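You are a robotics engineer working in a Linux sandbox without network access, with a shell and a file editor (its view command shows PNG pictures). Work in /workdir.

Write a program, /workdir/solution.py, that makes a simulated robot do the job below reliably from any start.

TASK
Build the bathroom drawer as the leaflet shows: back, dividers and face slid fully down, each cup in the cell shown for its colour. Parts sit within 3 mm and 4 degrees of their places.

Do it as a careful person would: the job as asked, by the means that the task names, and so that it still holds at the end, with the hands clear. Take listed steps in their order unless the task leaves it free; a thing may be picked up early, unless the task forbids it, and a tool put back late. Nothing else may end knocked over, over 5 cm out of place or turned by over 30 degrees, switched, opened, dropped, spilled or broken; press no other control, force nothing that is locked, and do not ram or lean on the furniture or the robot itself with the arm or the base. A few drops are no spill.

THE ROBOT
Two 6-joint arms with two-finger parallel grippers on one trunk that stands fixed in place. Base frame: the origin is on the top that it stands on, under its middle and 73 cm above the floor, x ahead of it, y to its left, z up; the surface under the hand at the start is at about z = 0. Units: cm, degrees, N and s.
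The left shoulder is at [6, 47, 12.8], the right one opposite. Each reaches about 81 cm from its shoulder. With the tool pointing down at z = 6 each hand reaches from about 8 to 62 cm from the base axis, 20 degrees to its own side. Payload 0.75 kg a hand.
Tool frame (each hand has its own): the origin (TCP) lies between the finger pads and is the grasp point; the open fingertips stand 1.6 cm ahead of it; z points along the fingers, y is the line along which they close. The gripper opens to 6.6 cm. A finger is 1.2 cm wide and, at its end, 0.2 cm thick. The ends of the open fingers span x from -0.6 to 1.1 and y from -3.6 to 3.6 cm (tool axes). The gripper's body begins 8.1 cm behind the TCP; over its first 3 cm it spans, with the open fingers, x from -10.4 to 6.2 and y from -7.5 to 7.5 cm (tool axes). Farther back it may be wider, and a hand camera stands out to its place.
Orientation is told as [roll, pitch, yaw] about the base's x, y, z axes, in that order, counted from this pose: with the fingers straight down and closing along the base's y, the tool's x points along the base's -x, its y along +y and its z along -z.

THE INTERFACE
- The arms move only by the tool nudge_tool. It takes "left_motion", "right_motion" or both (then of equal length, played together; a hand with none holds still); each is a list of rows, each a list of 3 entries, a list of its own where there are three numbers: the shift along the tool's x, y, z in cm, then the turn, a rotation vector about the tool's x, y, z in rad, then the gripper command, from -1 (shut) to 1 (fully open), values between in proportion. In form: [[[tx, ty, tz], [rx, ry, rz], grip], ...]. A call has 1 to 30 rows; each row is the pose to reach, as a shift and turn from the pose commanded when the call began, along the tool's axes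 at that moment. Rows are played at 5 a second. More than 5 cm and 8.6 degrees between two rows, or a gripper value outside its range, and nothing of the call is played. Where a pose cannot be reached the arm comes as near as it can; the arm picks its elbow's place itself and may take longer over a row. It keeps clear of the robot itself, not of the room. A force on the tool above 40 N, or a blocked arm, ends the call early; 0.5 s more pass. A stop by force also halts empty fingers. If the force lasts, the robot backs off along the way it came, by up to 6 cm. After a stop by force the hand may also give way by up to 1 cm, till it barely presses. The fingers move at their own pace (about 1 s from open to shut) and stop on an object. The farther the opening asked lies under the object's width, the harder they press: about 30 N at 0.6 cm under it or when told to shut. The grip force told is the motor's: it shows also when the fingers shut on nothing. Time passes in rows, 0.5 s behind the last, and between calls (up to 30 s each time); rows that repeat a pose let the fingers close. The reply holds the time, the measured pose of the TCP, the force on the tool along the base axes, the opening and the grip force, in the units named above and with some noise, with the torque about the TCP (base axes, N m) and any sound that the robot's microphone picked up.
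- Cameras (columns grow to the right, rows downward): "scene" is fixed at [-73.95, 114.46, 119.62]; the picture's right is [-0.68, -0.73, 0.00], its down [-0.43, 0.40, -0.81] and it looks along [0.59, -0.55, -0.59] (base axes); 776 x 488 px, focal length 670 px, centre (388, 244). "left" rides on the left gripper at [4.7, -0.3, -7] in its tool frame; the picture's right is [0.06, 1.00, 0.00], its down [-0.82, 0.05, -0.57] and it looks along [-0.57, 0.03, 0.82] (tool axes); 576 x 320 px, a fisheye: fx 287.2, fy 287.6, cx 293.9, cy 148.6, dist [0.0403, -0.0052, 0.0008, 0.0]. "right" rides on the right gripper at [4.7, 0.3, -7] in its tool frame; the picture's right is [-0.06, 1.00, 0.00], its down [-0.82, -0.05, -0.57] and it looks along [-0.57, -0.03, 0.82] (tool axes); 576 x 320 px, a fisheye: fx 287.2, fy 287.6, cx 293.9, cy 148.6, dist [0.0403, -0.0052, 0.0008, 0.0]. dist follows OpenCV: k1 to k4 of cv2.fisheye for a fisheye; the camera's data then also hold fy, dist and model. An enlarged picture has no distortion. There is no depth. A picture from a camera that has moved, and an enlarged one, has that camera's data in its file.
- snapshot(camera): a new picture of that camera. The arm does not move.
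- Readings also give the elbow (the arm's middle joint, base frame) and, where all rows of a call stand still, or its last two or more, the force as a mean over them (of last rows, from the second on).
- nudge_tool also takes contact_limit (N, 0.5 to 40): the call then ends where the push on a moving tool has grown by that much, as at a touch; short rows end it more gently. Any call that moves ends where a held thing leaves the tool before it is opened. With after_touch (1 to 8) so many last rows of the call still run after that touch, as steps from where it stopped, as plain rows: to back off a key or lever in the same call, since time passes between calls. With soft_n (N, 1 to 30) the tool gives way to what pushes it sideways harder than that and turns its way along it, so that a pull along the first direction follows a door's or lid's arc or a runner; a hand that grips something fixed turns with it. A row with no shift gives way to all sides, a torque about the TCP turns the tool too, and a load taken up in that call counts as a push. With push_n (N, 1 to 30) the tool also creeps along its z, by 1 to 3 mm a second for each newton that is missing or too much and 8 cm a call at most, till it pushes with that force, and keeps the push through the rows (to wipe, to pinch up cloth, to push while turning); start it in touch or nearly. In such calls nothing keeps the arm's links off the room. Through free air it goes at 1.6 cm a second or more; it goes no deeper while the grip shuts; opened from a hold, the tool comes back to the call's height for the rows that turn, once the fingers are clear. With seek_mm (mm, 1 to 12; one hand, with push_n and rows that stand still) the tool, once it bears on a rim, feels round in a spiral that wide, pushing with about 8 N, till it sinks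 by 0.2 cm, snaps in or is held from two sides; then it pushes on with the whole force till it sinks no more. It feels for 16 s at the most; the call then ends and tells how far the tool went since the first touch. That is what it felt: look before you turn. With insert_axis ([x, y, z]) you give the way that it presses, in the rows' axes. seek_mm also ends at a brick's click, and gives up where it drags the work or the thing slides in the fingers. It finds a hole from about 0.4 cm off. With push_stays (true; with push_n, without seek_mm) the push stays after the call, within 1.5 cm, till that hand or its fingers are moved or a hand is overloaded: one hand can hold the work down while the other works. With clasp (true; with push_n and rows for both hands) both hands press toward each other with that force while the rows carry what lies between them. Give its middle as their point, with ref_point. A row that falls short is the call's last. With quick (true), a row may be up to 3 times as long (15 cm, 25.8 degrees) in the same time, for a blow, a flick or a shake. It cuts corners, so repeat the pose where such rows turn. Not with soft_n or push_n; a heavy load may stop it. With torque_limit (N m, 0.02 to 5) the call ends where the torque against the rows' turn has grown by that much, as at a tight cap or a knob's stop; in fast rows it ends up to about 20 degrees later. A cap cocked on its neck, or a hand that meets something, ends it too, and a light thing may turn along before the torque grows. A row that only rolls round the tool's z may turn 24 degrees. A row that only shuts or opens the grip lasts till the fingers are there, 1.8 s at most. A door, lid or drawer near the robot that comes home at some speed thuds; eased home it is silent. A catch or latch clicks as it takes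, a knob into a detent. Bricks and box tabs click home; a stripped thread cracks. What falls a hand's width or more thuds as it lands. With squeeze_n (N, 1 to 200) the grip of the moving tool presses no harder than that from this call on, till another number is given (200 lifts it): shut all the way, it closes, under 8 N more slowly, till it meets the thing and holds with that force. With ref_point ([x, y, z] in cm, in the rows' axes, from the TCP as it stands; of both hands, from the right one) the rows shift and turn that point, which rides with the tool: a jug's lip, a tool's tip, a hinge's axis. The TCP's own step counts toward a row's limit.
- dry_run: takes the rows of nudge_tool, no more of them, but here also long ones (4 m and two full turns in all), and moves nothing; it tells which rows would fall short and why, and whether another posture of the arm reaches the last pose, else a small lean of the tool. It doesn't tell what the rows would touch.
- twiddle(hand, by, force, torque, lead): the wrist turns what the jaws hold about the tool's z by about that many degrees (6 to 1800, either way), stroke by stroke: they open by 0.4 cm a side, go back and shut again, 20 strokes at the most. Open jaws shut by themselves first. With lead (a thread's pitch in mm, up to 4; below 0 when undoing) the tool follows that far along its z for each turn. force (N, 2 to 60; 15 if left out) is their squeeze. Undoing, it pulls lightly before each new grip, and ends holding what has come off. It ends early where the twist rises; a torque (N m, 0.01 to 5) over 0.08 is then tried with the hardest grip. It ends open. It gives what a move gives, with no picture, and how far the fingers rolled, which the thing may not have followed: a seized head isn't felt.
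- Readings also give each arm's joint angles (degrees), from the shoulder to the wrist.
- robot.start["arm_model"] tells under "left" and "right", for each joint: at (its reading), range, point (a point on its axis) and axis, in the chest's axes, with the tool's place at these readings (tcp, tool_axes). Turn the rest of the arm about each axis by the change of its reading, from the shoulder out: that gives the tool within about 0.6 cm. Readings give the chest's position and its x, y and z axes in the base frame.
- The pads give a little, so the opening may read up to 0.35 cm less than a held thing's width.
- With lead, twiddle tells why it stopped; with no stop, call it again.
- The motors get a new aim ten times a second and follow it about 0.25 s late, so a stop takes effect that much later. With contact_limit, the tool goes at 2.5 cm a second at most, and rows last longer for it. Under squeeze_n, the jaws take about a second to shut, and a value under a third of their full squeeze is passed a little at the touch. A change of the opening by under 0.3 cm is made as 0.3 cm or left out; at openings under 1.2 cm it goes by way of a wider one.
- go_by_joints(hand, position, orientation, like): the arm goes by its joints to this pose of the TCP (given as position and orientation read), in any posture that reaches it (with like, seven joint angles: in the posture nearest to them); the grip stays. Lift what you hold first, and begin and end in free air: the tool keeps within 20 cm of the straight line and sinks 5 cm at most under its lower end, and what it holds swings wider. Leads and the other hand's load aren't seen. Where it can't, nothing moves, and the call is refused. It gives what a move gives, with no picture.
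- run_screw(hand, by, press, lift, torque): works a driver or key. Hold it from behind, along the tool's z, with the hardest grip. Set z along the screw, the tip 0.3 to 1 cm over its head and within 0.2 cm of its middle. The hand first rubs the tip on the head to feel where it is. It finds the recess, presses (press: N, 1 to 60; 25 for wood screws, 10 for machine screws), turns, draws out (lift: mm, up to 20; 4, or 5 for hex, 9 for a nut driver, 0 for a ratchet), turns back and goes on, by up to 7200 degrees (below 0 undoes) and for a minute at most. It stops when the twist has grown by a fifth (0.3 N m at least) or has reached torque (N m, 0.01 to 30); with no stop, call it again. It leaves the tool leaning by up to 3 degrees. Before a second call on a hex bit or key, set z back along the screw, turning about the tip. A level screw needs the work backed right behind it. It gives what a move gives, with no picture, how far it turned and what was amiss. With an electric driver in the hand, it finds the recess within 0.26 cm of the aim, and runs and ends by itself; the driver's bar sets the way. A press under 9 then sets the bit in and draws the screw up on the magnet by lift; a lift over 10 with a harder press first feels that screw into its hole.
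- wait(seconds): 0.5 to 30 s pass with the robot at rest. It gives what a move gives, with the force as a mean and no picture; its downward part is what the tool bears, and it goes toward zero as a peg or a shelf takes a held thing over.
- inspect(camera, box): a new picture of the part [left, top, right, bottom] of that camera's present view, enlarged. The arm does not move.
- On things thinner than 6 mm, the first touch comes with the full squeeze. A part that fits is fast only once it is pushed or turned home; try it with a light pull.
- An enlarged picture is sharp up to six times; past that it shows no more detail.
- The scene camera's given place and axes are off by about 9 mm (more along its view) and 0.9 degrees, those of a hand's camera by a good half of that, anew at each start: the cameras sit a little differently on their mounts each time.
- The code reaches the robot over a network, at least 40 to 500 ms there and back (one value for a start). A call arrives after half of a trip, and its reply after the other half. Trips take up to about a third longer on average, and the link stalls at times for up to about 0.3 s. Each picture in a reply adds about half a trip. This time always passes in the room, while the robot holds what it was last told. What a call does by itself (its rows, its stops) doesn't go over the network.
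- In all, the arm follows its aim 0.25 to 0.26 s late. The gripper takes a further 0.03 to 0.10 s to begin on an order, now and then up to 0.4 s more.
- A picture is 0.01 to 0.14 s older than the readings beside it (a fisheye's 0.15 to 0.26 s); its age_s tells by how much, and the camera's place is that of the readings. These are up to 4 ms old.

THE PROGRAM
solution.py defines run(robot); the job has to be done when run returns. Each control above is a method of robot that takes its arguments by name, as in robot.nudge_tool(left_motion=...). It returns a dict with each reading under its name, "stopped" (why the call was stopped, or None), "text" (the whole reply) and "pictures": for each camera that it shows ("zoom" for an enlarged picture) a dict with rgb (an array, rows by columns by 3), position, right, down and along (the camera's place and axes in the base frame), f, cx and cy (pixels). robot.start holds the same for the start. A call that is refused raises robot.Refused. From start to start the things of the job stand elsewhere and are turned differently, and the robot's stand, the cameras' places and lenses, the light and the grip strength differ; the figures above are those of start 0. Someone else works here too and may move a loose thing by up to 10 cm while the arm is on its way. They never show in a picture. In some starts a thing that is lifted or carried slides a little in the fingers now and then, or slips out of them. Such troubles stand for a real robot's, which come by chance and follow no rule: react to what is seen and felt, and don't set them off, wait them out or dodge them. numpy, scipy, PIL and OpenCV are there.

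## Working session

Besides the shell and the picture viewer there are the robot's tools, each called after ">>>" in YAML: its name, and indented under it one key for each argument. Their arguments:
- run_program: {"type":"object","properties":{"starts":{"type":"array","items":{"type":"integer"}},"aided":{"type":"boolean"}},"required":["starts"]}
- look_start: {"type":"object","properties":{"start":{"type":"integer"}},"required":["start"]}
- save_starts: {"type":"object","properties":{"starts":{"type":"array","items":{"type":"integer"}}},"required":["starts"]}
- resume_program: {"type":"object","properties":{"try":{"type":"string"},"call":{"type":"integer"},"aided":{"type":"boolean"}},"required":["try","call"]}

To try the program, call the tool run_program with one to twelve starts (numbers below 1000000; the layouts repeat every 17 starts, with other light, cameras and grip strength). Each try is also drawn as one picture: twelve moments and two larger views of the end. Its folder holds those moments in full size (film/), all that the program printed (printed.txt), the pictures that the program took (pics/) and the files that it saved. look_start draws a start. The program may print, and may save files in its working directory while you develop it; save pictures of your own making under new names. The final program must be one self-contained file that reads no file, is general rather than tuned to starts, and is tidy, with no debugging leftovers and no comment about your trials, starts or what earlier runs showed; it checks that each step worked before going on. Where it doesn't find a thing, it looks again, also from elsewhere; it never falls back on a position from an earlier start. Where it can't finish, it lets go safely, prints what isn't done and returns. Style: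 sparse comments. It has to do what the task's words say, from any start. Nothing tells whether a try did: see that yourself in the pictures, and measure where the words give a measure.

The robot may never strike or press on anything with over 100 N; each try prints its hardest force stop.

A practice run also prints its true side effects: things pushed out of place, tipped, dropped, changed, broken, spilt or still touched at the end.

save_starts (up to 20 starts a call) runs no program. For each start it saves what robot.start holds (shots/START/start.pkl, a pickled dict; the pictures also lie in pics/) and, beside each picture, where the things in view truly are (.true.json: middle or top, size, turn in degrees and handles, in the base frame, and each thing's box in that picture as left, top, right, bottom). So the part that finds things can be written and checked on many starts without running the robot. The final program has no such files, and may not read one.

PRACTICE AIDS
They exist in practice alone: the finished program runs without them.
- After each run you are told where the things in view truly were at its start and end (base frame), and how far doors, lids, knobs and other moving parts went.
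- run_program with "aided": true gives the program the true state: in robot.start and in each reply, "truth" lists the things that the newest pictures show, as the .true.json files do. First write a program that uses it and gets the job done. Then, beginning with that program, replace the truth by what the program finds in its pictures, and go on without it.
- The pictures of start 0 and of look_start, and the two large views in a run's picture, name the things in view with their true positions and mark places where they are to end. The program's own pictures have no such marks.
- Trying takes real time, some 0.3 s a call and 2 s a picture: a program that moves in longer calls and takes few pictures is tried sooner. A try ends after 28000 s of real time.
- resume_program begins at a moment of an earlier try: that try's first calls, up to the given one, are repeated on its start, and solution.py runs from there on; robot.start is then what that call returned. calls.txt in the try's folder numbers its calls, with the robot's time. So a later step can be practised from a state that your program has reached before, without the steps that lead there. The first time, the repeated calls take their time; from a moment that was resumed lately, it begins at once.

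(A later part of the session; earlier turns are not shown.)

```bash
cd /workdir && cat src/h_find.py src/i_handle.py
```

```text
# ---------------------------------------------------------------- finding loose things

def resting_poses(body):
    if body is CUP:
        turns = [rz(a) for a in range(0, 90, 15)] + [rz(a) @ ry(88) for a in range(0, 360, 15)]
    elif body is FACE:
        turns = [rz(a) @ rx(t) for a in range(0, 360, 6) for t in (0, 65, 80, 105, 124, -90)]
    else:
        turns = [rz(a) @ rx(t) for a in range(0, 180, 6) for t in (0, 180, 90, -90, 70, -70, 110, -110)]
    return [resting(body, R) for R in turns]


def look_alikes(thing):
    """Poses that fill the same space as the thing's own but differ from it."""
    body = thing.body
    if body is CUP:
        turns = [np.eye(3), rx(180), rx(90), rx(-90), ry(90), ry(-90)]
    else:
        turns = [np.eye(3)] if body is BACK else [np.eye(3), ry(180)]
    middle = body.middle if body is CUP else body.solid[0].mean(0)
    return [thing.T @ pose(middle - R @ middle, R) for R in turns]


def tealness(colours):
    r, g, b = np.asarray(colours, float).T + 8
    return np.log((g + b) / (2 * r))


CUP_WALLS = np.array([rz(a) @ (x, y, z) for a in range(0, 360, 90) for x in (2.1, 2.6) for y in (-1, 0, 1) for z in (3.5, 4.5, 5.4)])
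CELLS = list(itertools.product(range(4), range(3)))


class Finder(Scene):
    def sighted(self, arm, things):
        return arm.picture(np.vstack([apply(t.T, t.body.corners) for t in things]))

    def go_to_best(self, arm, options):
        for q, _ in options[:5]:
            try:
                self.go(arm, q, 2.5)
                return True
            except NoWay:
                continue
        return False

    def vantages(self, arm, things, also=()):
        """Postures from which the camera tells most about the poses of some things, best first."""
        blank = arm.blank_view()
        size = max(np.linalg.norm(t.body.high - t.body.low) for t in things)
        options = self.viewpoints(arm, things[0].middle, (14 + 0.25 * size, 23 + 0.4 * size), (20, 85), 70, 3, also)

        def doubt(option):
            blank.T = option[1]
            grazing = 1 - abs(unit(blank.T[:3, 3] - things[0].middle) @ things[0].T[:3, 1])
            stale = sum(math.exp(-(np.linalg.norm(eye - blank.T[:3, 3]) / 12) ** 2) for eye in self.eyes)
            return (sum(vagueness(blank, t, self.things) for t in things) * (1 + np.abs(option[0] - arm.q).max() / 500)
                    * (1 + 2 * grazing ** 2 * (things[0].body is not CUP)) * (1 + stale))
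        return sorted(options, key=doubt)

    def nearer_first(self, point):
        return sorted(self.arms, key=lambda arm: np.linalg.norm(point - arm.given.shoulder))

    def view_thing(self, thing):
        """A close picture of a thing by whichever free hand can take one."""
        for arm in self.nearer_first(thing.middle):
            if not arm.held:
                if not arm.other.held:
                    self.park(arm.other)
                if self.go_to_best(arm, self.vantages(arm, [thing])):
                    return self.sighted(arm, [thing])
        raise NoWay(f"no camera can be brought to the {thing.name}")

    def view_spot(self, point, count, steep=(45, 88)):
        """Wide pictures of a spot from different sides."""
        views = []
        for arm in self.nearer_first(point):
            if arm.held:
                continue
            if not arm.other.held:
                self.park(arm.other)
            options = self.viewpoints(arm, point, (26, 36), steep, 40, 4)
            while options and len(views) < count:
                options.sort(key=lambda o: -min([np.linalg.norm(o[1][:3, 3] - v.T[:3, 3]) for v in views] + [30]) - o[1][2, 3] / 4)
                if not self.go_to_best(arm, options):
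                    break
                views.append(arm.picture())
            if len(views) == count:
                break
        return views

    def refit(self, views, thing, shift=0.4, turn=3.0, poses=None):
        """Fits a loose thing to the pictures, from its pose or the best of several; returns how well it fits."""
        others, results = [t for t in self.things if t is not thing], []
        for T in poses or [thing.T]:
            thing.T = T
            search([(v, thing) for v in views], Free(thing, thing.middle, [shift, shift, 0.6 * shift], turn), others, 6, 1500, 3)
            fit, shown = fit_of(views, thing, others), sum(len(visible_samples(v, thing, others)) for v in views)
            results.append((fit, (fit - 0.35) * shown, thing.T))
        fit, _, thing.T = max(results, key=lambda r: r[1])
        dbg(views, [thing], others, f"refit {thing.name} " + " ".join(f"{r[0]:.2f}" for r in results))  #D
        return fit

    def find_loose(self, views, body, spots, known, count, apart):
        """Fitted poses of a loose body that lie clear of known things, with their fits, best first."""
        for view in views:
            explain(view, known)
        found, room = [], Room([t for t in known if t.body is not BOARD] + [self.stands])
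        for T in self.candidates(views, body, resting_poses(body), spots, count, apart):
            thing = Thing(body, T)
            best = self.facing(views, thing.middle, 3)
            turn = 9 if body is CUP else 4
            search([(v, thing) for v in best], Free(thing, thing.middle, [0.6, 0.6, 0.4], turn), known, 4, 1200, 2)
            if room.clearance(moved_balls(thing.T, body_balls(body))) > -1:
                found.append((fit_of(self.facing(views, thing.middle, 4), thing, known), thing))
        for view in views:
            explain(view, [])
        return sorted(found, key=lambda f: -f[0])

    def examine(self, thing):
        """Looks closely at a loose thing; tells whether it is there."""
        view = self.view_thing(thing)
        before = thing.T
        if self.refit([view], thing, 0.5, 7 if thing.body is CUP else 2, look_alikes(thing)) < 0.55:
            thing.T = before
            return False
        if thing.body is CUP:
            points = apply(thing.T, CUP_WALLS)
            seen = view.shows(view.project(points))
            for other in self.things:
                seen &= ~hidden_by(other.body.boxes, other.T, points, view.T[:3, 3])
            if seen.sum() < 4:
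                return False
            thing.colour = "teal" if np.median(tealness(view.colours(view.project(points[seen])))) > 0.18 else "white"
            print("  cup", thing.colour, np.median(tealness(view.colours(view.project(points[seen])))).round(2), thing.middle.round(1))  #D
        return True

    def discover(self, views, body, name, spots, wanted):
        """Adds up to so many things of a kind that the pictures suggest and a close look confirms."""
        found, tried = [], []
        for fit, thing in self.find_loose(views, body, spots, self.things, wanted + 3, 4 if body is CUP else 3):
            if fit > 0.42 and all(np.linalg.norm(thing.middle - t.middle) > 4 for t in tried):
                thing.name = name
                tried.append(thing)
        self.things += tried
        for thing in tried:
            if len(found) < wanted and self.examine(thing):
                found.append(thing)
            else:
                self.things.remove(thing)
        return found

    def seek(self, body, name, near, wanted=1, views=()):
        """Looks for things of a kind, first round a spot and then all over the top."""
        step, found = 0.8 if body is CUP else 1.2, []
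        further = sorted(([x, y, 2] for x in (20, 36) for y in range(-44, 45, 22)), key=lambda p: np.linalg.norm(p - near))
        for k, spot in enumerate([near] * (1 + bool(views)) + further):
            old = k == 0 and views
            reach = 30 if old and body is CUP else 16
            spots = grid((max(spot[0] - reach, 3), min(spot[0] + reach, 52)), (spot[1] - reach, spot[1] + reach), step)
            pictures = self.facing(views, near, 7 if body is CUP else 4) if old else self.view_spot(np.array(spot, float), 2)
            if pictures:
                found += self.discover(pictures, body, name, spots, wanted - len(found))
            if len(found) == wanted:
                break
        return found

    def find_leaflet(self):
        R = ry(-60) @ rz(-90)
        rests = [pose([*-(rz(a) @ R @ LEAFLET.middle)[:2], 0.33], rz(a) @ R) for a in range(-15, 16, 3)]
        spots, views = grid((48, 68), (-50, 60), 0.8), list(self.views)
        for y in (None, 32, 20, 44, 0, -20, -40):
            if y is not None:
                views = self.view_spot(np.array([50.0, y, 8]), 2, (25, 55))
            for view in views:
                explain(view, self.things)
            scores = sweep(views, LEAFLET, rests, spots, 6, 120)
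            k, n = np.unravel_index(scores.argmax(), scores.shape)
            leaflet = Thing(LEAFLET, shifted(rests[k], spots[n]), "leaflet")
            best = sorted(views, key=lambda v: -len(visible_samples(v, leaflet, self.things)))[:4]
            fit = search([(v, leaflet) for v in best], sliding(leaflet, leaflet.middle, 0.6, 2), self.things, 4, 600)
            print("  leaflet", y, round(fit, 2), leaflet.T[:3, 3].round(1))  #D
            if fit > 0.48:
                pattern = self.read_leaflet(leaflet)
                if pattern:
                    self.things.append(leaflet)
                    return pattern
        raise Trouble("the leaflet could not be read")

    def read_leaflet(self, leaflet):
        """The colour that the drawing from above shows for each cell that takes a cup."""
        cells = np.array([(11.95 + 1.985 * column, 5 + 1.985 * row, 0) for column, row in CELLS])
        middle = apply(leaflet.T, cells.mean(0))
        arm = self.nearer_first(middle)[0]
        self.park(arm.other)
        options = self.viewpoints(arm, middle, (22, 30), (25, 60), 60, 3)
        if not self.go_to_best(arm, sorted(options, key=lambda o: -unit(o[1][:3, 3] - middle) @ leaflet.T[:3, 2])):
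            return None
        view = arm.picture(apply(leaflet.T, [(4, -1, 0), (23, -1, 0), (4, 16, 0), (23, 16, 0)]))
        fit = search([(view, leaflet)], Free(leaflet, middle, 0.4, 1), self.things, 6, 2500)
        patch = np.array([(x, y, 0) for x in (-0.35, 0, 0.35) for y in (-0.35, 0, 0.35)])
        uv = view.project(apply(leaflet.T, cells[:, None] + patch))
        shades = np.median(tealness(view.colours(uv)).reshape(len(CELLS), -1), 1)
        order = np.argsort(-shades)
        steps = -np.diff(shades[order])
        dbg([view], [leaflet], self.things, f"leaflet {fit:.2f} {shades[order].round(2)}")  #D
        if fit < 0.5 or not view.shows(uv).all() or min(steps[1], steps[3]) < 2 * max(steps[0], steps[2], 0.06):
            return None
        return {CELLS[k]: colour for k, colour in zip(order, ("teal", "teal", "white", "white"))}

    def take_stock(self):
        """Finds every part of the kit and reads where the cups go."""
        self.survey()
        checkpoint(self, "surveyed")  #D
        self.find_parts()

    def find_parts(self):
        self.pattern = self.find_leaflet()
        self.unseen = [lump([((8, -70, 0), (70, 70, 9))])]
        for thing in [t for t in self.things if t.body in (BACK, LONG, SHORT, FACE)]:
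            if fit_of(self.views, thing, self.things) < (0.55 if thing.body is FACE else 0.3):
                self.things.remove(thing)
                self.seek(thing.body, thing.name, thing.middle, 1, self.views)
        self.seek(CUP, "cup", apply(self.board.T, [-5, 26, 3]), 4, self.views)
        self.unseen = []


# ---------------------------------------------------------------- handling parts

def squared(grip, in_hand):
    """A part's pose in the hand once the pads have centred it and turned it flat between them."""
    D = in_hand @ grip.T
    return pose(D[:3, 3] * (1, 0, 1), ry(deg(math.atan2(D[0, 2], D[2, 2])))) @ inv(grip.T)


def actual_grip(arm):
    grip = copy.copy(arm.grip)
    grip.T = inv(arm.in_hand)
    return grip


def corner_offsets(thing, T):
    """How far a thing's corners lie from where they would in the pose T, along that pose's axes."""
    return apply(inv(T) @ thing.T, thing.body.corners) - thing.body.corners


class Handler(Finder):
    @property
    def drawer(self):
        return [self.shell] + [t for t in self.things if t.goal]

    def room_for(self, thing):
        return Room([self.stands] + [t for t in self.things if t is not thing])

    def place_drawer(self, T):
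        motion = T @ inv(self.shell.T)
        for thing in self.drawer:
            thing.T = motion @ thing.T

    def track_drawer(self, views):
        """Fits the drawer to the pictures, also where it has been pushed aside; returns how well it fits."""
        drawer, start = self.drawer, self.shell.T
        pairs = [(v, t) for v in views for t in drawer]

        def fitted(T, shift, turn):
            self.place_drawer(T)
            return search(pairs, sliding(drawer, self.shell.middle, shift, turn), self.things, 5, 500, 2), self.shell.T

        best = fitted(start, 0.25, 0.8)
        if best[0] < 0.55:
            turns = yaw_of(start) + np.arange(-50, 51, 4)
            guesses = self.shell_guesses(views, self.shell.middle, turns, [t for t in self.things if t not in drawer])
            other = max((fitted(T, 0.7, 2.5) for T in [start] + guesses), key=lambda f: f[0])
            print("  drawer", round(best[0], 2), "elsewhere", round(other[0], 2), delta(start, other[1]))  #D
            best = other if other[0] > best[0] + 0.08 else best
        self.place_drawer(best[1] if best[0] > 0.4 else start)
        return best[0]

    def find_drawer(self):
        for _ in range(3):
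            views = self.view_spot(self.shell.middle, 2)
            if views and self.track_drawer(views) > 0.45:
                self.drawer_lost = False
                return
        raise Trouble("the drawer was not found again")

    def follow_drawer(self, views):
        before = self.shell.T
        self.drawer_lost = self.track_drawer(views) <= 0.4
        far, angle = gap(before, self.shell.T)
        if self.drawer_lost or far > 1.5 or angle > 4:
            dbg(views, self.drawer, self.things, "drawer moved")  #D
            raise Trouble("the drawer has been moved")

    def measure(self, arm, with_drawer=True):
        """Finds by both cameras how the part sits in the hand, and where the drawer is."""
        part, drawer, others = arm.held, self.drawer * with_drawer, self.things
        views = [self.sighted(arm.other, [part] + drawer[:1]), arm.picture()]
        frees = [Free(v, v.arm.tool[:3, 3], 0.08, 0.2) for v in views]
        pairs = [(v, t) for v in views for t in [self.board] + drawer]
        before = self.shell.T, arm.in_hand  #D
        if with_drawer:
            self.follow_drawer(views)
            frees.append(sliding(drawer, self.shell.middle, 0.3, 1))
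            refine(pairs, frees, others, (4, 2.5))
        start, pivot, axes, results = part.T, arm.tool[:3, 3], arm.tool[:3, :3], []
        for wide in (1, 3.5):
            part.T = start
            slip = Free(part, pivot, [0.3 * wide, 0.08, 0.3 * wide], [0.7, 3.5 * wide, 0.7], axes)
            search([(v, part) for v in views], slip, others, 6, int(1500 * wide), 3)
            results.append((fit_of(views, part, others) - 0.02 * wide, part.T, slip))
        _, part.T, slip = max(results, key=lambda r: r[0])
        refine(pairs + [(v, part) for v in views], frees + [slip], others, (4, 2.5, 2.5))
        fit = fit_of(views, part, others)
        dbg(views, [part] + drawer, others, f"measure {fit:.2f} {support(views[0], part, others)[0]:.2f} {support(views[1], part, others)[0]:.2f} ({results[0][0] - results[1][0]:+.2f}) {fit_of(views, self.shell, others):.2f} shell {delta(before[0], self.shell.T)} slid {delta(arm.tool, part.T @ inv(before[1]))}" + (f" at {delta(self.shell.T @ arm.seat, part.T)}" if with_drawer else ""))  #D
        if fit < 0.45:
            part.T = start
            raise Trouble(f"the {part.name} does not show in the hand")
        arm.in_hand = inv(arm.tool) @ part.T

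    def watch(self, arm, things, poses=()):
        """Brings the other hand's camera to a good view, out of the way of this arm in the given tool poses."""
        postures = [q for q in (arm.linkage.ik(T, 0) for T in poses) if q is not None]
        swept = [t for q in postures for t in arm_things(arm, q)]
        if not self.go_to_best(arm.other, self.vantages(arm.other, things, swept)):
            raise NoWay(f"no camera can be brought to the {things[0].name}")
        self.eyes.append((arm.other.tool @ arm.other.linkage.mount)[:3, 3])

    def close_on(self, arm, grip, thing):
        """Brings the open hand from in front of a thing into its grip and shuts it."""
        T, arm.grip = thing.T @ grip.T, grip
        arm.move(backed(T, 3.2))
        arm.settle(backed(T, 3.2), 0.12, 2)
        arm.move(T, 0.5, contact_limit=14)
        arm.settle(T, 0.15, 2)
        arm.set_grip(0, 12 if thing.body is CUP else 200)
        print("  gripped", arm.width, grip.width, delta(T, arm.tool), arm.force)  #D
        if not grip.width - 0.45 < arm.width < grip.width + 0.4:
            raise Trouble(f"the {thing.name} is not in the fingers")
        arm.held, arm.in_hand = thing, squared(grip, inv(arm.tool) @ thing.T)

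    def let_go(self, arm, opening):
        arm.held = None
        arm.set_grip(opening)
        arm.move(backed(arm.tool, 4))

    def lift(self, arm, gently=False):
        for height in (10, 8, 6, 4, 2):
            try:
                path = arm.line(shifted(arm.tool, height * EZ), 0.3 if gently else 0.7)
            except NoWay:
                continue
            return arm.ease(path) if gently else arm.follow(path)

    def pick(self, arm, grip, thing):
        self.park(arm.other)
        self.go(arm, arm.linkage.ik(backed(thing.T @ grip.T, 6), 0.5), 1.5)
        arm.set_grip(grip.opening)
        before = thing.T
        if self.refit([self.sighted(arm, [thing])], thing, 0.15, 0.7) < 0.45:
            thing.T = before
            raise Trouble(f"the {thing.name} is not where it was")
        self.close_on(arm, grip, thing)
        self.lift(arm)

    def hand_over(self, giver, grip, meeting_pose):
        taker, part = giver.other, giver.held
        self.go(giver, giver.linkage.ik(meeting_pose @ inv(giver.in_hand), 1))
        self.watch(giver, [part])
        self.measure(giver, False)
        if gap(part.T, meeting_pose)[0] > 0.4:
            giver.move(meeting_pose @ inv(giver.in_hand))
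            self.measure(giver, False)
        if hands_apart(part.body, actual_grip(giver))[grip] < 0.5:
            raise Trouble(f"the {part.name} has slid in the fingers")
        taker.set_grip(grip.opening)
        self.go(taker, taker.linkage.ik(backed(part.T @ grip.T, 6), 1), 1.5)
        self.close_on(taker, grip, part)
        self.let_go(giver, giver.grip.opening)
        self.park(giver)

    def set_down(self, arm, T):
        part = arm.held
        self.go(arm, arm.linkage.ik(shifted(T, 3 * EZ) @ inv(arm.in_hand), 0.5))
        self.watch(arm, [part], [T @ inv(arm.in_hand), backed(T @ inv(arm.in_hand), 4)])
        self.measure(arm, False)
        arm.move(shifted(T, 0.15 * EZ) @ inv(arm.in_hand), 0.4)
        self.let_go(arm, arm.grip.opening)
        part.T = T

    def align(self, arm, target):
        """Holds the part at a pose in the drawer's frame."""
        for _ in range(3):
            if np.abs(corner_offsets(arm.held, self.shell.T @ target)).max() < (0.3 if arm.held.body is CUP else 0.2):
                break
            T = self.shell.T @ target @ inv(arm.in_hand)
            if target[2, 3] > RIM:
                arm.move(T, 0.5)
                arm.settle(T, 0.08, 2)
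            else:
                arm.ease(arm.line(T, 0.2) + arm.joint_path([T]) * 4)
            self.measure(arm)

    def work_down(self, arm, seat, top, bottom, play):
        """Lowers the part slowly from one height over its seat to another while it feels from side to side."""
        half, poses = arm.held.body.high[0], []
        for k, t in enumerate(np.linspace(0, 1, 26)):
            x, y, turn = play * min(1, 5 * (1 - t)) * np.sin(2 * math.pi * k / np.array([10, 7, 12.5]))
            y = min(y, 0.05) if arm.held.body is FACE else y
            offset = pose([0.7 * x, y, top + (bottom - top) * t], rz(deg(turn / max(half, 6))))
            poses.append(self.shell.T @ seat @ offset @ inv(arm.in_hand))
        arm.ease(arm.joint_path(poses))

    def put_in(self, arm, goal):
        part = arm.held

        def plan():
            cost, seat, release = placing(arm, actual_grip(arm), goal, self.shell, self.room_for(part))
            if cost == math.inf:
                raise NoWay(f"the {part.name} cannot be put in as it is held")
            return seat, release

        def tool_at(height):
            return self.shell.T @ shifted(seat, height * EZ) @ inv(arm.in_hand)

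        def heights():
            self.measure(arm)
            return corner_offsets(part, self.shell.T @ seat)[:, 2]

        seat, release = plan()
        arm.seat = seat  #D
        self.go(arm, arm.linkage.ik(self.shell.T @ shifted(seat, goal.hover) @ inv(arm.in_hand), 0.5))
        self.watch(arm, [part, self.shell], [tool_at(release), backed(tool_at(release), 4)])
        self.measure(arm)
        release = plan()[1]
        for top, bottom in goal.gates:
            for attempt in range(4):
                start = min(top + 0.3, corner_offsets(part, self.shell.T @ seat)[:, 2].max())
                if attempt or start == top + 0.3:
                    start = top + 0.3
                    self.align(arm, shifted(seat, start * EZ))
                self.work_down(arm, seat, start, bottom, 0.12 + 0.025 * attempt)
                h = heights()
                print("  GATE", top, attempt, h.min().round(2), h.max().round(2), arm.force)  #D
                if h.max() < (top + bottom) / 2:
                    break
                arm.ease(arm.line(tool_at(top + 0.4), 0.2))
                self.measure(arm)
            else:
                raise Trouble(f"the {part.name} keeps catching")
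        for attempt in range(4):
            arm.ease(arm.line(tool_at(release + 0.1), 0.18))
            h = heights() - release
            print("  DOWN", attempt, release, h.min().round(2), h.max().round(2), arm.force)  #D
            if h.max() < 0.5 and np.ptp(h) < 0.45:
                break
            arm.ease(arm.line(tool_at(release + h.mean() + 0.4), 0.1))
        else:
            raise Trouble(f"the {part.name} does not slide down")
        self.let_go(arm, parting(arm.grip))
        part.T = self.shell.T @ seat
        if not self.is_seated(part, seat, self.sighted(arm.other, [self.shell, part])):
            raise Trouble(f"the {part.name} is not in its seat")
        part.goal = goal

    def is_seated(self, part, seat, view):
        """Tells from a picture whether a part is in its seat; if not, it keeps the pose that was seen."""
        self.track_drawer([view])
        part.T = T = self.shell.T @ seat
        others = self.things
        as_seated = fit_of([view], part, others)
        search([(view, part)], Free(part, part.middle, [0.1, 0.1, 0.6], [1, 2, 1], T[:3, :3]), others, 6, 2000, 3)
        offsets, as_seen = corner_offsets(part, T), fit_of([view], part, others)
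        dbg([view], [part], others, f"seated {as_seated:.2f} {as_seen:.2f} {delta(T, part.T)}")  #D
        if (np.abs(offsets[:, 2]).max() < 0.25 and as_seen > 0.45) or as_seated > max(0.5, as_seen - 0.08):
            part.T = T
            return True
        return False
```

```bash
cd /workdir && cat src/j_job.py exp/harness.py dev.py brief.py build.py ed.py exp/t6.py
```

```text
# ---------------------------------------------------------------- building the drawer

class Job(Handler):
    drawer_lost = False

    def goals(self):
        rim, throat = (RIM - FLOOR, 5.7), (5.8, 5.0)
        goals = [Goal("back", BACK, (0, BACK_ROW, FLOOR), (0, 180), [rim, throat])]
        goals += [Goal("long divider", LONG, (0, y, FLOOR), (0, 180), [rim, throat]) for y in LONG_ROWS[::-1]]
        goals += [Goal("short divider", SHORT, (x, MIDDLE_ROW, FLOOR), (90, 270), [rim, (2.2, 1.4)]) for x in (0, -PITCH, PITCH)]
        for (column, row), colour in sorted(self.pattern.items(), key=lambda c: -abs(c[0][0] - 1.5) - abs(c[0][1] - 1)):
            goals.append(Goal(colour + " cup", CUP, cell_middle(column, row), range(0, 360, 90), [(rim[0], 3.6)], colour))
        return goals + [Goal("face", FACE, (0, 0, 0), (0,), [(5.4, 4.0)])]

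    def free_spots(self, body, R, room):
        """Poses in which a body turned by R rests level and well clear of other things, the roomiest first."""
        rest, found = resting(body, R), []
        for spot in grid((10, 46), (-44, 45), 3):
            grounds = self.ground(1.3 * (apply(rest, body.corners) * (1, 1, 0)) + spot)
            T = shifted(rest, spot + grounds[0] * EZ)
            spare = room.clearance(moved_balls(shifted(T, 0.5 * EZ), body_balls(body)))
            if np.ptp(grounds) == 0 and spare > 1.5:
                found.append((min(spare, 4) - abs(spot[1]) / 15, T))
        return [T for _, T in sorted(found, key=lambda f: -f[0])]

    def relay(self, cup, firsts, lasts, room):
        """The cheapest way to stand a cup where a hand that can put it in gets hold of it."""
        firsts, lasts = (sorted(holds, key=lambda h: h[0]) for holds in (firsts, lasts))
        lump_of_racks = lump(BOARD.solid[1:], self.board.T)
        around = Room([lump(self.stands.body.solid[1:]), lump_of_racks] + [t for t in self.things if t not in (cup, self.board)])
        best = math.inf, None, None
        for spot in self.free_spots(CUP, np.eye(3), around)[:24:2]:
            for yaw in range(0, 90, 30):
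                T = spot @ pose(R=rz(yaw))
                again = min((cost + picking(arm, grip, Thing(CUP, T), room) for cost, arm, grip in lasts[:12]), default=math.inf)
                for (cost, arm, grip), quarter in itertools.product(firsts[:40], range(4)):
                    if cost + again + RELAY < best[0]:
                        there = T @ pose(R=rz(90 * quarter))
                        total = cost + setting_down(arm, grip, there, room) + again + RELAY
                        best = min(best, (total, [(arm, grip, None)], there), key=lambda b: b[0])
        return best

    def plan(self, goal, thing):
        """Cost, holds and, for a cup, a stop on the way, of the best way to bring a thing to its goal."""
        room, holds = self.room_for(thing), list(itertools.product(self.arms, grips_of(goal.body)))
        firsts = [(0, arm, actual_grip(arm)) for arm in self.arms if arm.held]
        firsts = firsts or [(picking(arm, grip, thing, room), arm, grip) for arm, grip in holds]
        firsts = [hold for hold in firsts if hold[0] < math.inf]
        ways = [(cost + placing(arm, grip, goal, self.shell, room)[0], [(arm, grip, None)], None) for cost, arm, grip in firsts]
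        best = min(ways + [(math.inf, None, None)], key=lambda w: w[0])
        if best[0] > HANDOVER + 2:
            lasts = [(placing(arm, grip, goal, self.shell, room)[0], arm, grip) for arm, grip in holds]
            lasts = [hold for hold in lasts if hold[0] < math.inf]
            if goal.body is CUP:
                best = min(best, self.relay(thing, firsts, lasts, room), key=lambda w: w[0])
            cost, steps = best_chain(goal.body, firsts, lasts, room, best[0])
            best = (cost, steps, None) if steps else best
        return best

    def loose_parts(self, goal):
        return [t for t in self.things if t.body is goal.body and t.colour == goal.colour and not t.goal]

    def lose(self, thing):
        self.things.remove(thing)
        self.missing.append(thing)

    def choose(self, goal):
        """A part for the goal, seen just now, with the plan for it."""
        for arm in self.arms:
            if arm.held:
                return arm.held, self.plan(goal, arm.held)
        for _ in range(4):
            while self.missing:
                thing = self.missing.pop()
                self.seek(thing.body, thing.name, thing.middle * (1, 1, 0) + 3 * EZ)
            if not self.loose_parts(goal):
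                self.seek(goal.body, goal.name, self.shell.middle)
            plans = sorted(((t, self.plan(goal, t)) for t in self.loose_parts(goal)), key=lambda p: p[1][0])
            if not plans:
                break
            thing, before = plans[0][0], plans[0][0].T
            if not self.examine(thing):
                self.lose(thing)
            elif thing in self.loose_parts(goal):
                far, angle = gap(before, thing.T)
                return (thing, self.plan(goal, thing)) if far > 0.3 or angle > 2 else plans[0]
        raise Trouble(f"no {goal.name} was found")

    def advance(self, goal):
        """Brings a part to its goal, or to a stop on the way there."""
        if self.drawer_lost:
            self.find_drawer()
        thing, (cost, steps, stop) = self.choose(goal)
        if cost == math.inf:
            raise NoWay(f"no way was found to bring the {goal.name} to its place")
        print(goal.name, round(cost, 1), [(a.side, g.T[:3, 3].round(1).tolist(), round(180 - tilt_of(g.T))) for a, g, _ in steps], "" if stop is None else stop[:3, 3])  #D
        arm, grip, _ = steps[0]
        if not arm.held:
            self.pick(arm, grip, thing)
        for arm, grip, meeting_pose in steps[1:]:
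            self.hand_over(arm.other, grip, meeting_pose)
        if stop is None:
            self.put_in(arm, goal)
        else:
            self.set_down(arm, stop)

    def recover(self):
        """Notes what has been dropped and brings both hands into free air."""
        self.left.call("wait", seconds=1.0)
        for arm in self.arms:
            if arm.held and arm.width < arm.grip.width - 0.45:
                print("  DROPPED", arm.held.name, arm.held.middle)  #D
                if arm.other.held is not arm.held:
                    self.lose(arm.held)
                arm.held = None
        for arm in sorted(self.arms, key=lambda a: bool(a.held)):
            if not arm.held and arm.opening == 0:
                arm.set_grip(arm.grip.opening)
            if Room(self.obstacles(arm)).clearance(arm_balls(arm, arm.q, carried_balls(arm))) < 1.0:
                if arm.held:
                    self.lift(arm, True)
                else:
                    arm.move(backed(arm.tool, 4))

    def fit_part(self, goal):
        troubled, self.eyes = False, []
        for _ in range(9):
            try:
                if troubled:
                    self.recover()
                troubled = False
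                self.advance(goal)
            except Trouble as trouble:
                print("  TROUBLE", trouble)  #D
                troubled, self.last_trouble = True, trouble
            if any(t.goal and t.goal.key == goal.key for t in self.things):
                return
            checkpoint(self, "again")  #D
        raise self.last_trouble

    def build(self):
        for goal in self.goals():
            if any(t.goal and t.goal.key == goal.key for t in self.things):  #D
                continue  #D
            checkpoint(self, goal.name)  #D
            self.fit_part(goal)
        for arm in self.arms:
            self.park(arm)


def run(robot):
    job = Job(robot)
    job.take_stock()
    job.build()


# ---- development harness: records every call, saves overlays and checkpoints
import pickle, time as _time, json as _json, os as _os, traceback as _tb
class Recorder:
    def __init__(s, robot):
        s._r=robot; s.start=robot.start; s.Refused=robot.Refused; s.log=[]; s.t0=_time.time(); s.first=0; s.clock=0
    def __getattr__(s,name):
        def f(**kw):
            try: r=getattr(s._r,name)(**kw)
            except s.Refused as e:
                s.log.append((name,kw,e.args)); print('REFUSED',name,str(e)[:150]); raise
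            q=dict(r); q['pictures']={k:{a:(b if a!='rgb' else cv2.imencode('.png',b,[cv2.IMWRITE_PNG_COMPRESSION,1])[1]) for a,b in p.items()} for k,p in (r.get('pictures') or {}).items()}
            s.clock=r.get('clock',s.clock)
            if r.get('stopped'): print('  STOP',len(s.log)+s.first,name,str(r['stopped'])[:160])
            odd={k:v for k,v in r.items() if 'sound' in k or 'hear' in k}
            if odd: print('  SOUND',len(s.log)+s.first,odd)
            s.log.append((name,kw,q)); return r
        return f
    def save(s,extra=None): pickle.dump((s.start,s.log,extra),open('rec.pkl','wb'))
def delta(A,B):
    D=inv(A)@B; return '['+' '.join(f'{10*v:.1f}' for v in D[:3,3])+'mm '+' '.join(f'{v:.1f}' for v in deg(rotvec(D[:3,:3])))+'d]'
_N=[0]
def dbg(views,things,others,label):
    ims=[]
    for view in views:
        im=np.ascontiguousarray(view.rgb[...,::-1])
        for t in things:
            keep=visible_samples(view,t,others)
            if len(keep)<3: continue
            off,w,P,G=match_edges(view,t,keep,2.5)
            for p,o,ww in zip(view.project(P),off,w):
                cv2.circle(im,(int(round(p[0]*4)),int(round(p[1]*4))),4,(0,255,0) if ww>0 and abs(o)<1.2 else (0,0,255),-1,cv2.LINE_AA,2)
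        ims.append(im)
    _N[0]+=1; im=np.hstack(ims); cv2.putText(im,f'{_N[0]} '+label[:40],(4,16),0,0.55,(255,255,0),1,cv2.LINE_AA)
    _os.makedirs('d',exist_ok=True); cv2.imwrite(f'd/{_N[0]:03d}.jpg',im); print(f'  #{_N[0]}',label)
_CONST=dict(SHELL=SHELL,FACE=FACE,CUP=CUP,LEAFLET=LEAFLET,LONG=LONG,SHORT=SHORT,BACK=BACK,BOARD=BOARD)
class _P(pickle.Pickler):
    def persistent_id(s,o):
        if isinstance(o,Recorder): return 'robot'
        if isinstance(o,type) and globals().get(o.__name__) is o and not o.__module__.startswith(('scipy','numpy')): return 'class:'+o.__name__
        for k,v in _CONST.items():
            if o is v: return k
class _U(pickle.Unpickler):
    def persistent_load(s,k): return REC if k=='robot' else globals()[k.replace('class:','')]
def checkpoint(job,name):
    n=len(REC.log)+REC.first; print(f'== call {n} t={REC.clock} {name}')
    keep=job.views
    if name!='surveyed': job.views=[]
    for v in job.views: v.maps={}
    with open(f'ck{n}.pkl','wb') as f: _P(f).dump((name,job))
    job.views=keep
_run=run
def run(robot):
    global REC
    np.set_printoptions(precision=2,suppress=True,linewidth=170)
    REC=Recorder(robot)
    import sys; out=sys.stdout; sys.stdout=open('log.txt','w',buffering=1)
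    try:
        if robot.start.get('clock',0)>1:
            folder,n=open('/workdir/resume.txt').read().split(); REC.first=int(n)
            name,job=_U(open(f'/workdir/runs/{folder}/ck{n}.pkl','rb')).load()
            if name=='surveyed': job.find_parts()
            job.build()
        else: _run(REC)
    except Exception: print(_tb.format_exc()[-900:])
    finally:
        REC.save(); print('calls',len(REC.log),'pics',sum(c[0]=='inspect' for c in REC.log),'t',REC.clock,'real',round(_time.time()-REC.t0),'cpu',round(_time.process_time()))
        sys.stdout.close(); sys.stdout=out; L=open('log.txt').read().splitlines()
        print(' | '.join([l.strip()[:70] for l in L if l.startswith(('  TROUBLE','  DROPPED','Not done'))][:8]+[l[:150] for l in L[-3:] if 'Error' in l or 'Trouble' in l or 'NoWay' in l]+L[-1:]))
import pickle, json, glob, sys, time
import numpy as np, cv2
np.set_printoptions(precision=3,suppress=True,linewidth=170)
def load(*names):
    g={}
    for n in names: exec(compile(open(f'/workdir/src/{n}.py').read(),n,'exec'),g)
    return g
def montage(ims, cols, out, size=None):
    if size: ims=[cv2.resize(i,size,interpolation=cv2.INTER_AREA) for i in ims]
    h=max(i.shape[0] for i in ims); w=max(i.shape[1] for i in ims)
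    rows=(len(ims)+cols-1)//cols
    M=np.zeros((rows*h,cols*w,3),np.uint8)
    for k,i in enumerate(ims):
        M[k//cols*h:k//cols*h+i.shape[0],k%cols*w:k%cols*w+i.shape[1]]=i
    cv2.imwrite(out,M)
def overlay(g,view,things,others=(),label='',scale=1):
    im=np.ascontiguousarray(view.rgb[...,::-1])
    if scale!=1: im=cv2.resize(im,None,fx=scale,fy=scale,interpolation=cv2.INTER_CUBIC)
    for t in things:
        keep=g['visible_samples'](view,t,others)
        if len(keep)<3: continue
        off,w,P,G=g['match_edges'](view,t,keep,2.5)
        for uv,o,ww in zip(view.project(P),off,w):
            c=(0,255,0) if ww>0 and abs(o)<1.2 else (0,0,255)
            p=(uv+0.5)*scale-0.5
            cv2.circle(im,(int(round(p[0]*4)),int(round(p[1]*4))),4,c,-1,cv2.LINE_AA,2)
    cv2.putText(im,label,(4,16),0,0.55,(255,255,0),1,cv2.LINE_AA)
    return im
def allsrc(): return load(*[p.split('/')[-1][:-3] for p in sorted(glob.glob('/workdir/src/*.py'))])
def decode(p):
    p=dict(p); p['rgb']=cv2.imdecode(p['rgb'],1); return p
def scene_from(g,run):
    start,log,X=pickle.load(open(f'/workdir/runs/{run}/rec.pkl','rb'))
    class R: pass
    R.start=start; s=g['Scene'](R); arms={a.side:a for a in s.arms}
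    for a in s.arms: a.linkage=g['Linkage'](a.given,a.linkage.given_mount,X['errors'][a.side]); a.q=a.linkage.ik(g['pose']([24,34*np.sign(a.given.shoulder[1]),30],g['DOWN']))
    B={'board':'BOARD','back':'BACK','long divider':'LONG','short divider':'SHORT','face':'FACE','shell':'SHELL','leaflet':'LEAFLET'}
    s.things=[g['Thing'](g[B.get(n,'CUP')],T,n) for n,T in X['things']]; s.board=s.things[0]; s.shell=[t for t in s.things if t.name=='shell'][0]
    pics=[c[2]['pictures']['zoom'] for c in log if c[0]=='inspect']
    for side,read,T,q,others in X['views']:
        p=[p for p in pics if np.abs(p['position']-read[:3,3]).max()<1e-6][0]
        v=g['View'](decode(p)); v.T=T; v.q=q; v.arm=arms[side]; v.blocked=v.arm.finger_mask(v); v.others=[g['lump'](b,T) for b,T in others]; s.views.append(v)
    s.mounts={a:(a.linkage.mount,g['whitener'](np.zeros((6,6)),.05,.3)) for a in s.arms}
    return s
def truth_of(g,s,st):
    tr=json.load(open(f'/workdir/shots/{st%17}/pics/000_scene.true.json'))['things']
    b=[o for o in tr if 'board' in o['name']]; b=b[0] if b else dict(centre=[31.5,4],yaw=-90)
    F=s.board.T@g['inv'](g['pose']([*b['centre'][:2],0],g['rz'](b['yaw']+90)))
    return [(o['name'],g['apply'](F,o['centre']),o['yaw'],o['tilt']) for o in tr]
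SURVEYS={int(r.split('start')[1]):r.split('/')[-1] for r in sorted(glob.glob('/workdir/runs/00[78]_*'))}
def harness():
    import subprocess; subprocess.run([sys.executable,'/workdir/build.py','harness','--to','/tmp/sol_dev.py'])
    g={'__name__':'sol'}; exec(compile(open('/tmp/sol_dev.py').read(),'/tmp/sol_dev.py','exec'),g); return g
def restore_job(g,run,n):
    class R: pass
    g['REC']=R()
    return g['_U'](open(f'/workdir/runs/{run}/ck{n}.pkl','rb')).load()[1]
def views_in(g,job,run,first=0):
    """call number -> View with the pose that the job's calibration gives"""
    start,log,X=pickle.load(open(f'/workdir/runs/{run}/rec.pkl','rb')); out={}; last=start
    for n,(name,kw,r) in enumerate(log):
        if name=='inspect':
            for a in job.arms: a.note(last)
            arm=getattr(job,kw['camera']); v=g['View'](decode(r['pictures']['zoom']))
            v.arm,v.q=arm,arm.joints_at(v.read@g['inv'](arm.linkage.given_mount),arm.q); v.T=arm.linkage.fk(v.q)@arm.linkage.mount
            v.blocked,v.others=arm.finger_mask(v),g['arm_things'](arm.other); out[n+1+first]=v
        elif isinstance(r,dict) and 'clock' in r: last=r
    return out
import sys,re,glob
for d in sys.argv[1:]:
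  for f in sorted(glob.glob(f'/workdir/runs/{d}*/log.txt')):
    print('---',f.split('/')[-2]); line=''
    for l in open(f):
        w=l.split()
        if l.startswith('== call'):
            if w[4]!='again' or 1: line+=('\n' if w[4]!='again' else ' ')+f'@{w[2]}'
        elif re.match(r'(back|long|short|teal|white|face)',l): line+=' '+re.sub(r" divider|[\[\]',]|eft|ight| 0.0(?=,)|\.0\b",'',l.strip())
        elif w[:1]==['GATE']: line+=f' G{w[1]}:{float(w[3]):.1f}/{float(w[4]):.1f}'
        elif w[:1]==['DOWN']: line+=f' D{float(w[2]):.1f}:{float(w[3]):.1f}/{float(w[4]):.1f}'
        elif 'seated' in w[:2]: line+=f' s{w[2]}/{w[3]}'
        elif w[:1]==['TROUBLE']: line+=' !'+' '.join(w[1:])[:48].replace('the ','')+'!'
        elif w[:1]==['DROPPED']: line+=' DROPPED'
        elif w[:1]==['SOUND']: line+=' '+l.strip()[:60]
    print(line.strip())
import sys,glob
parts=sorted(glob.glob('/workdir/src/*.py'))
args=sys.argv[1:]; out='/workdir/solution.py'
if '--to' in args: out=args[-1]; args=args[:-2]
text=''.join(open(p).read() for p in parts+[f'/workdir/exp/{a}.py' for a in args])
if not args: text=''.join(l for l in text.splitlines(True) if not l.rstrip().endswith('#D'))
open(out,'w').write(text)
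def sub(p, *pairs):
    p='/workdir/'+p; s=open(p).read()
    for a,b in pairs:
        assert s.count(a)==1,(p,a,s.count(a))
        s=s.replace(a,b)
    open(p,'w').write(s)
def block(p, start, end, new):
    p='/workdir/'+p; s=open(p).read(); a=s.index(start); b=s.index(end,a) if end else len(s)
    open(p,'w').write(s[:a]+new+s[b:])
exec(open('/workdir/exp/t4.py').read().split("if __name__")[0])
for st in [int(a) for a in sys.argv[1:]] or range(17):
    s=layout(st); s.__class__=Job; t0=time.time()
    s.pattern={(0,0):None,(3,2):None,(0,2):None,(3,0):None}; s.pattern={k:'x' for k in s.pattern}
    for t in s.things:
        if t.body is CUP: t.colour='x'
    line=f'{st}:'
    for goal in s.goals():
        (c,steps,stop),thing=min(((s.plan(goal,t),t) for t in s.loose_parts(goal)[:2]),key=lambda p:p[0][0])
        txt='NONE' if c>999 else '>'.join(desc(a,gr,goal.body) for a,gr,_ in steps)+('' if stop is None else f'@{stop[0,3]:.0f},{stop[1,3]:.0f}')
        line+=f' {goal.body is CUP and "C" or goal.name[0].upper()}{c:.0f}'+(':'+txt if c>2.5 else '')
        thing.T=s.shell.T@goal.poses[0]; thing.goal=goal
    print(line,f'{time.time()-t0:.0f}s',flush=True)
```

```bash
cd /workdir && python brief.py 016 | cut -c1-400; grep -n -A40 "== call 519" runs/016_start12/log.txt | cut -c1-220 | head -60
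```

```text
--- 016_start12
@49
@75 back 0.4 (r 0 5.5 0) G6.4:5.6/5.7 G5.8:4.9/5.0 D0.0:0.3/0.3 s0.77/0.86
@131 long 0.4 (r -1.6 3.6 0) G6.4:5.3/6.4 G6.4:5.7/5.9 G5.8:4.9/5.3 D0.0:0.0/0.2 s0.81/0.86
@189 long 0.4 (r -1.6 3.6 0) G6.4:5.8/5.9 G5.8:5.0/5.2 D0.0:0.2/0.2 s0.79/0.83
@237 short 1.8 (l 0 3.6 12) G6.4:6.2/6.2 G6.4:5.6/5.7 G2.2:1.7/1.7 D0.0:0.0/0.1 s0.76/0.91
@305 short 0 (l 0 3.6 0) G6.4:5.8/5.9 G2.2:1.5/1.5 D0.0:0.3/0.4 s0.72/0.83
@358 short 8.6 (l -6.5 3.6 24) (r 4.7 3.6 24) !short divider cannot be put in as it is held! @396 short 9.1 (r 4.7 -0 3.5 24) (l -4.7 0.9 180) (r 0 3.6 0) G6.4:5.7/5.7 G2.2:1.5/1.5 D0.0:0.1/0.2 s0.67/0.83
@476 teal cup 0.9 (l 0 6 0) G6.4:3.7/3.7 D0.6:0.2/0.2 s0.27/0.62
@519 teal cup 5 (l -0.5 6.4 24) !left arm was stopped: it fell short! @524 teal cup 4.8 (l -0.7 6.3 36) !left arm was stopped: it fell short! @530 teal cup 4.8 (l -0.7 6.3 36) !left arm was stopped: it fell short! @541 !left arm was stopped: it fell short! @544 !left arm was stopped: it fell short! @547 teal cup 4.8 (l -0.7 6.3 36) !left arm was stopped: it fell short! @553 teal cup 4.9 (l -0.7 6.
--- 016_start15
@48
@72 back 1.9 (r 2 5.5 12) G6.4:5.7/5.8 G5.8:4.9/5.0 D0.0:0.1/0.2 s0.63/0.90
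@121 long 0.4 (r -1.6 3.6 0) G6.4:5.8/5.9 G5.8:5.0/5.1 D0.0:0.2/0.9 D0.0:0.2/0.4 s0.80/0.87
@176 long 0.4 (r -1.6 3.6 0) G6.4:5.6/5.9 G5.8:4.9/5.0 D0.0:0.3/0.3 s0.75/0.79
@225 short 0 (l 0 3.6 0) G6.4:5.8/5.8 G2.2:1.4/1.4 D0.0:0.2/0.2 s0.83/0.95 !short divider is not in its seat! @290 short 0 (l 0 3.6 0) G6.4:5.8/5.8 G2.2:1.3/1.4 D0.0:0.1/0.1 s0.57/0.89
@343 short 2.6 (l 0 3.6 12) G6.4:5.8/5.8 !drawer has been moved! @382 short 0.4 (l -0.1 3.6 12) !drawer has been moved! @390 short 2 (l -0.1 3.6 12) G6.4:5.9/6.0 G2.2:1.5/1.5 D0.0:0.2/0.2 s0.41/0.88
@447 short 0 (l 0 3.6 0) G6.4:5.7/5.8 G2.2:1.4/1.5 D0.0:0.2/0.2 s0.65/0.79
@500 teal cup 0.9 (l 0 6 0) G6.4:3.5/3.6 D0.6:0.2/0.3 s0.62/0.72
@543 teal cup 1.8 (l -0.5 5.8 24) G6.4:3.4/3.5 D0.6:0.3/0.4 s0.47/0.60
@585 white cup 0.9 (l 0 6 0) G6.4:3.6/3.6 D0.6:0.3/0.3 s0.46/0.65
@625 white cup 1.5 (l 0.2 5.9 12) G6.4:3.6/3.6 D0.6:-0.0/0.1 s0.33/0.52
@666 face 1.3 (r 0 -0.8 9 12) G5.4:3.5/3.6 D0.0:0.1/0.2 s0.45/0.89
--- 016_start8
@53
@76 back 0.4 (r 0 5.5 0) G6.4:5.8/5.9 G5.8:5.1/5.2 D0.0:0.1/0.2 s0.54/0.79
@124 long 0.4 (r -1.6 3.6 0) G6.4:5.7/5.7 G5.8:5.0/5.1 D0.0:0.1/0.2 s0.49/0.82
@173 long 0.4 (r -1.6 3.6 0) G6.4:5.7/5.7 G5.8:5.0/5.1 D0.0:0.1/0.1 s0.82/0.84
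@220 short 2.3 (l 0 3.6 24) !short divider cannot be put in as it is held! @235 !no way was found to bring short divider to i! @236 !no way was found to bring short divider to i! @237 !no way was found to bring short divider to i! @238 !no way was found to bring short divider to i! @239 !no way was found to bring short divider to i! @240 !no way was found to bring short divider to i! @241 !no way 
--- 016_start9
@50
@70 back 0 (r 0 5.5 0) G6.4:5.7/5.8 G5.8:5.0/5.0 D0.0:0.1/0.2 s0.83/0.85
@119 long 0.4 (r -1.6 3.6 0) G6.4:5.7/5.7 G5.8:4.8/5.0 D0.0:0.2/0.5 s0.79/0.92
@169 long 0.6 (r -1.6 3.6 12) G6.4:6.0/6.4 G6.4:5.8/6.0 G5.8:4.6/5.4 G5.8:4.7/6.0 G5.8:5.2/5.3 D0.0:0.0/0.1 s0.82/0.91
@261 short 0 (l 0 3.6 0) G6.4:5.6/5.6 G2.2:1.5/1.5 D0.0:0.2/0.3 s0.57/0.79
@317 short 0.1 (l 0 3.6 0) G6.4:6.0/6.0 G2.2:1.5/1.5 D0.0:0.1/0.1 s0.74/0.88
@368 short 0 (l 0 3.6 0) G6.4:5.7/5.8 G2.2:1.4/1.4 D0.0:0.0/0.1 s0.76/0.82
@422 teal cup 0.9 (l 0 6 0) G6.4:3.6/3.6 D0.6:0.2/0.2 s0.53/0.56
@463 teal cup 1.6 (l -0.2 5.9 12) G6.4:4.7/6.8 !left arm cannot make a straight move! @496 teal cup 10.9 (l 0.2 -0.1 5.5 6) (r 0 0.6 1.6 110) (l -0 -0.2 6.5 12) G6.4:3.4/3.4 D0.0:0.2/0.3 s0.21/0.58
@560 white cup 0.9 (l 0 6 0) G6.4:3.7/3.8 D0.6:0.1/0.2 s0.19/0.55
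@601 white cup 0.9 (l 0 6 0) G6.4:3.6/3.7 D0.6:0.1/0.1 s0.12/0.51
@644 face 5.9 (r -2 -0.8 9 36) G5.4:3.7/3.9 D0.0:0.1/0.2 s0.75/0.89
178:== call 519 t=1309.5 teal cup
179-  #74 refit cup 0.88 0.52 0.58 0.42 0.55 0.55
180-  cup teal 0.66 [18.2 38.6  2.5]
181-teal cup 5.0 [('left', [-0.5, 0.0, 6.4], 24)] 
182-  TROUBLE the left arm was stopped: it fell short
183-== call 524 t=1324.3 again
184-  #75 refit cup 0.92 0.50 0.48 0.45 0.48 0.59
185-  cup teal 0.52 [18.3 38.6  2.4]
186-teal cup 4.8 [('left', [-0.7, 0.0, 6.3], 36)] 
187-  TROUBLE the left arm was stopped: it fell short
188-== call 530 t=1334.2 again
189-  #76 refit cup 0.89 0.57 0.39 0.53 0.49 0.38
190-  cup teal 0.57 [18.2 38.6  2.4]
191-teal cup 4.8 [('left', [-0.7, 0.0, 6.3], 36)] 
192-  #77 refit cup 0.82
193-  TROUBLE the left arm was stopped: it fell short
194-== call 541 t=1349.7 again
195-  TROUBLE the left arm was stopped: it fell short
196-== call 544 t=1353.3 again
197-  TROUBLE the left arm was stopped: it fell short
198-== call 547 t=1357.0 again
199-  #78 refit cup 0.92 0.54 0.41 0.43 0.53 0.59
200-  cup teal 0.48 [18.3 38.6  2.4]
201-teal cup 4.8 [('left', [-0.7, 0.0, 6.3], 36)] 
202-  TROUBLE the left arm was stopped: it fell short
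203-== call 553 t=1366.2 again
204-  #79 refit cup 0.81 0.55 0.46 0.41 0.44 0.49
205-  cup teal 0.58 [18.3 38.6  2.4]
206-teal cup 4.9 [('left', [-0.7, 0.0, 6.3], 36)] 
207-  TROUBLE the left arm was stopped: it fell short
208-== call 559 t=1376.7 again
209-  TROUBLE the left arm was stopped: it fell short
210-== call 562 t=1380.5 again
211-  #80 refit cup 0.74 0.53 0.52 0.45 0.45 0.34
212-  cup teal 0.48 [18.2 38.6  2.4]
213-teal cup 5.1 [('left', [-0.5, 0.0, 6.4], 24)] 
214-  TROUBLE the left arm was stopped: it fell short
215-== call 568 t=1395.7 again
216-line 2152, in fit_part
217-    raise self.last_trouble
218-  File "solution.py", line 2145, in fit_part
```

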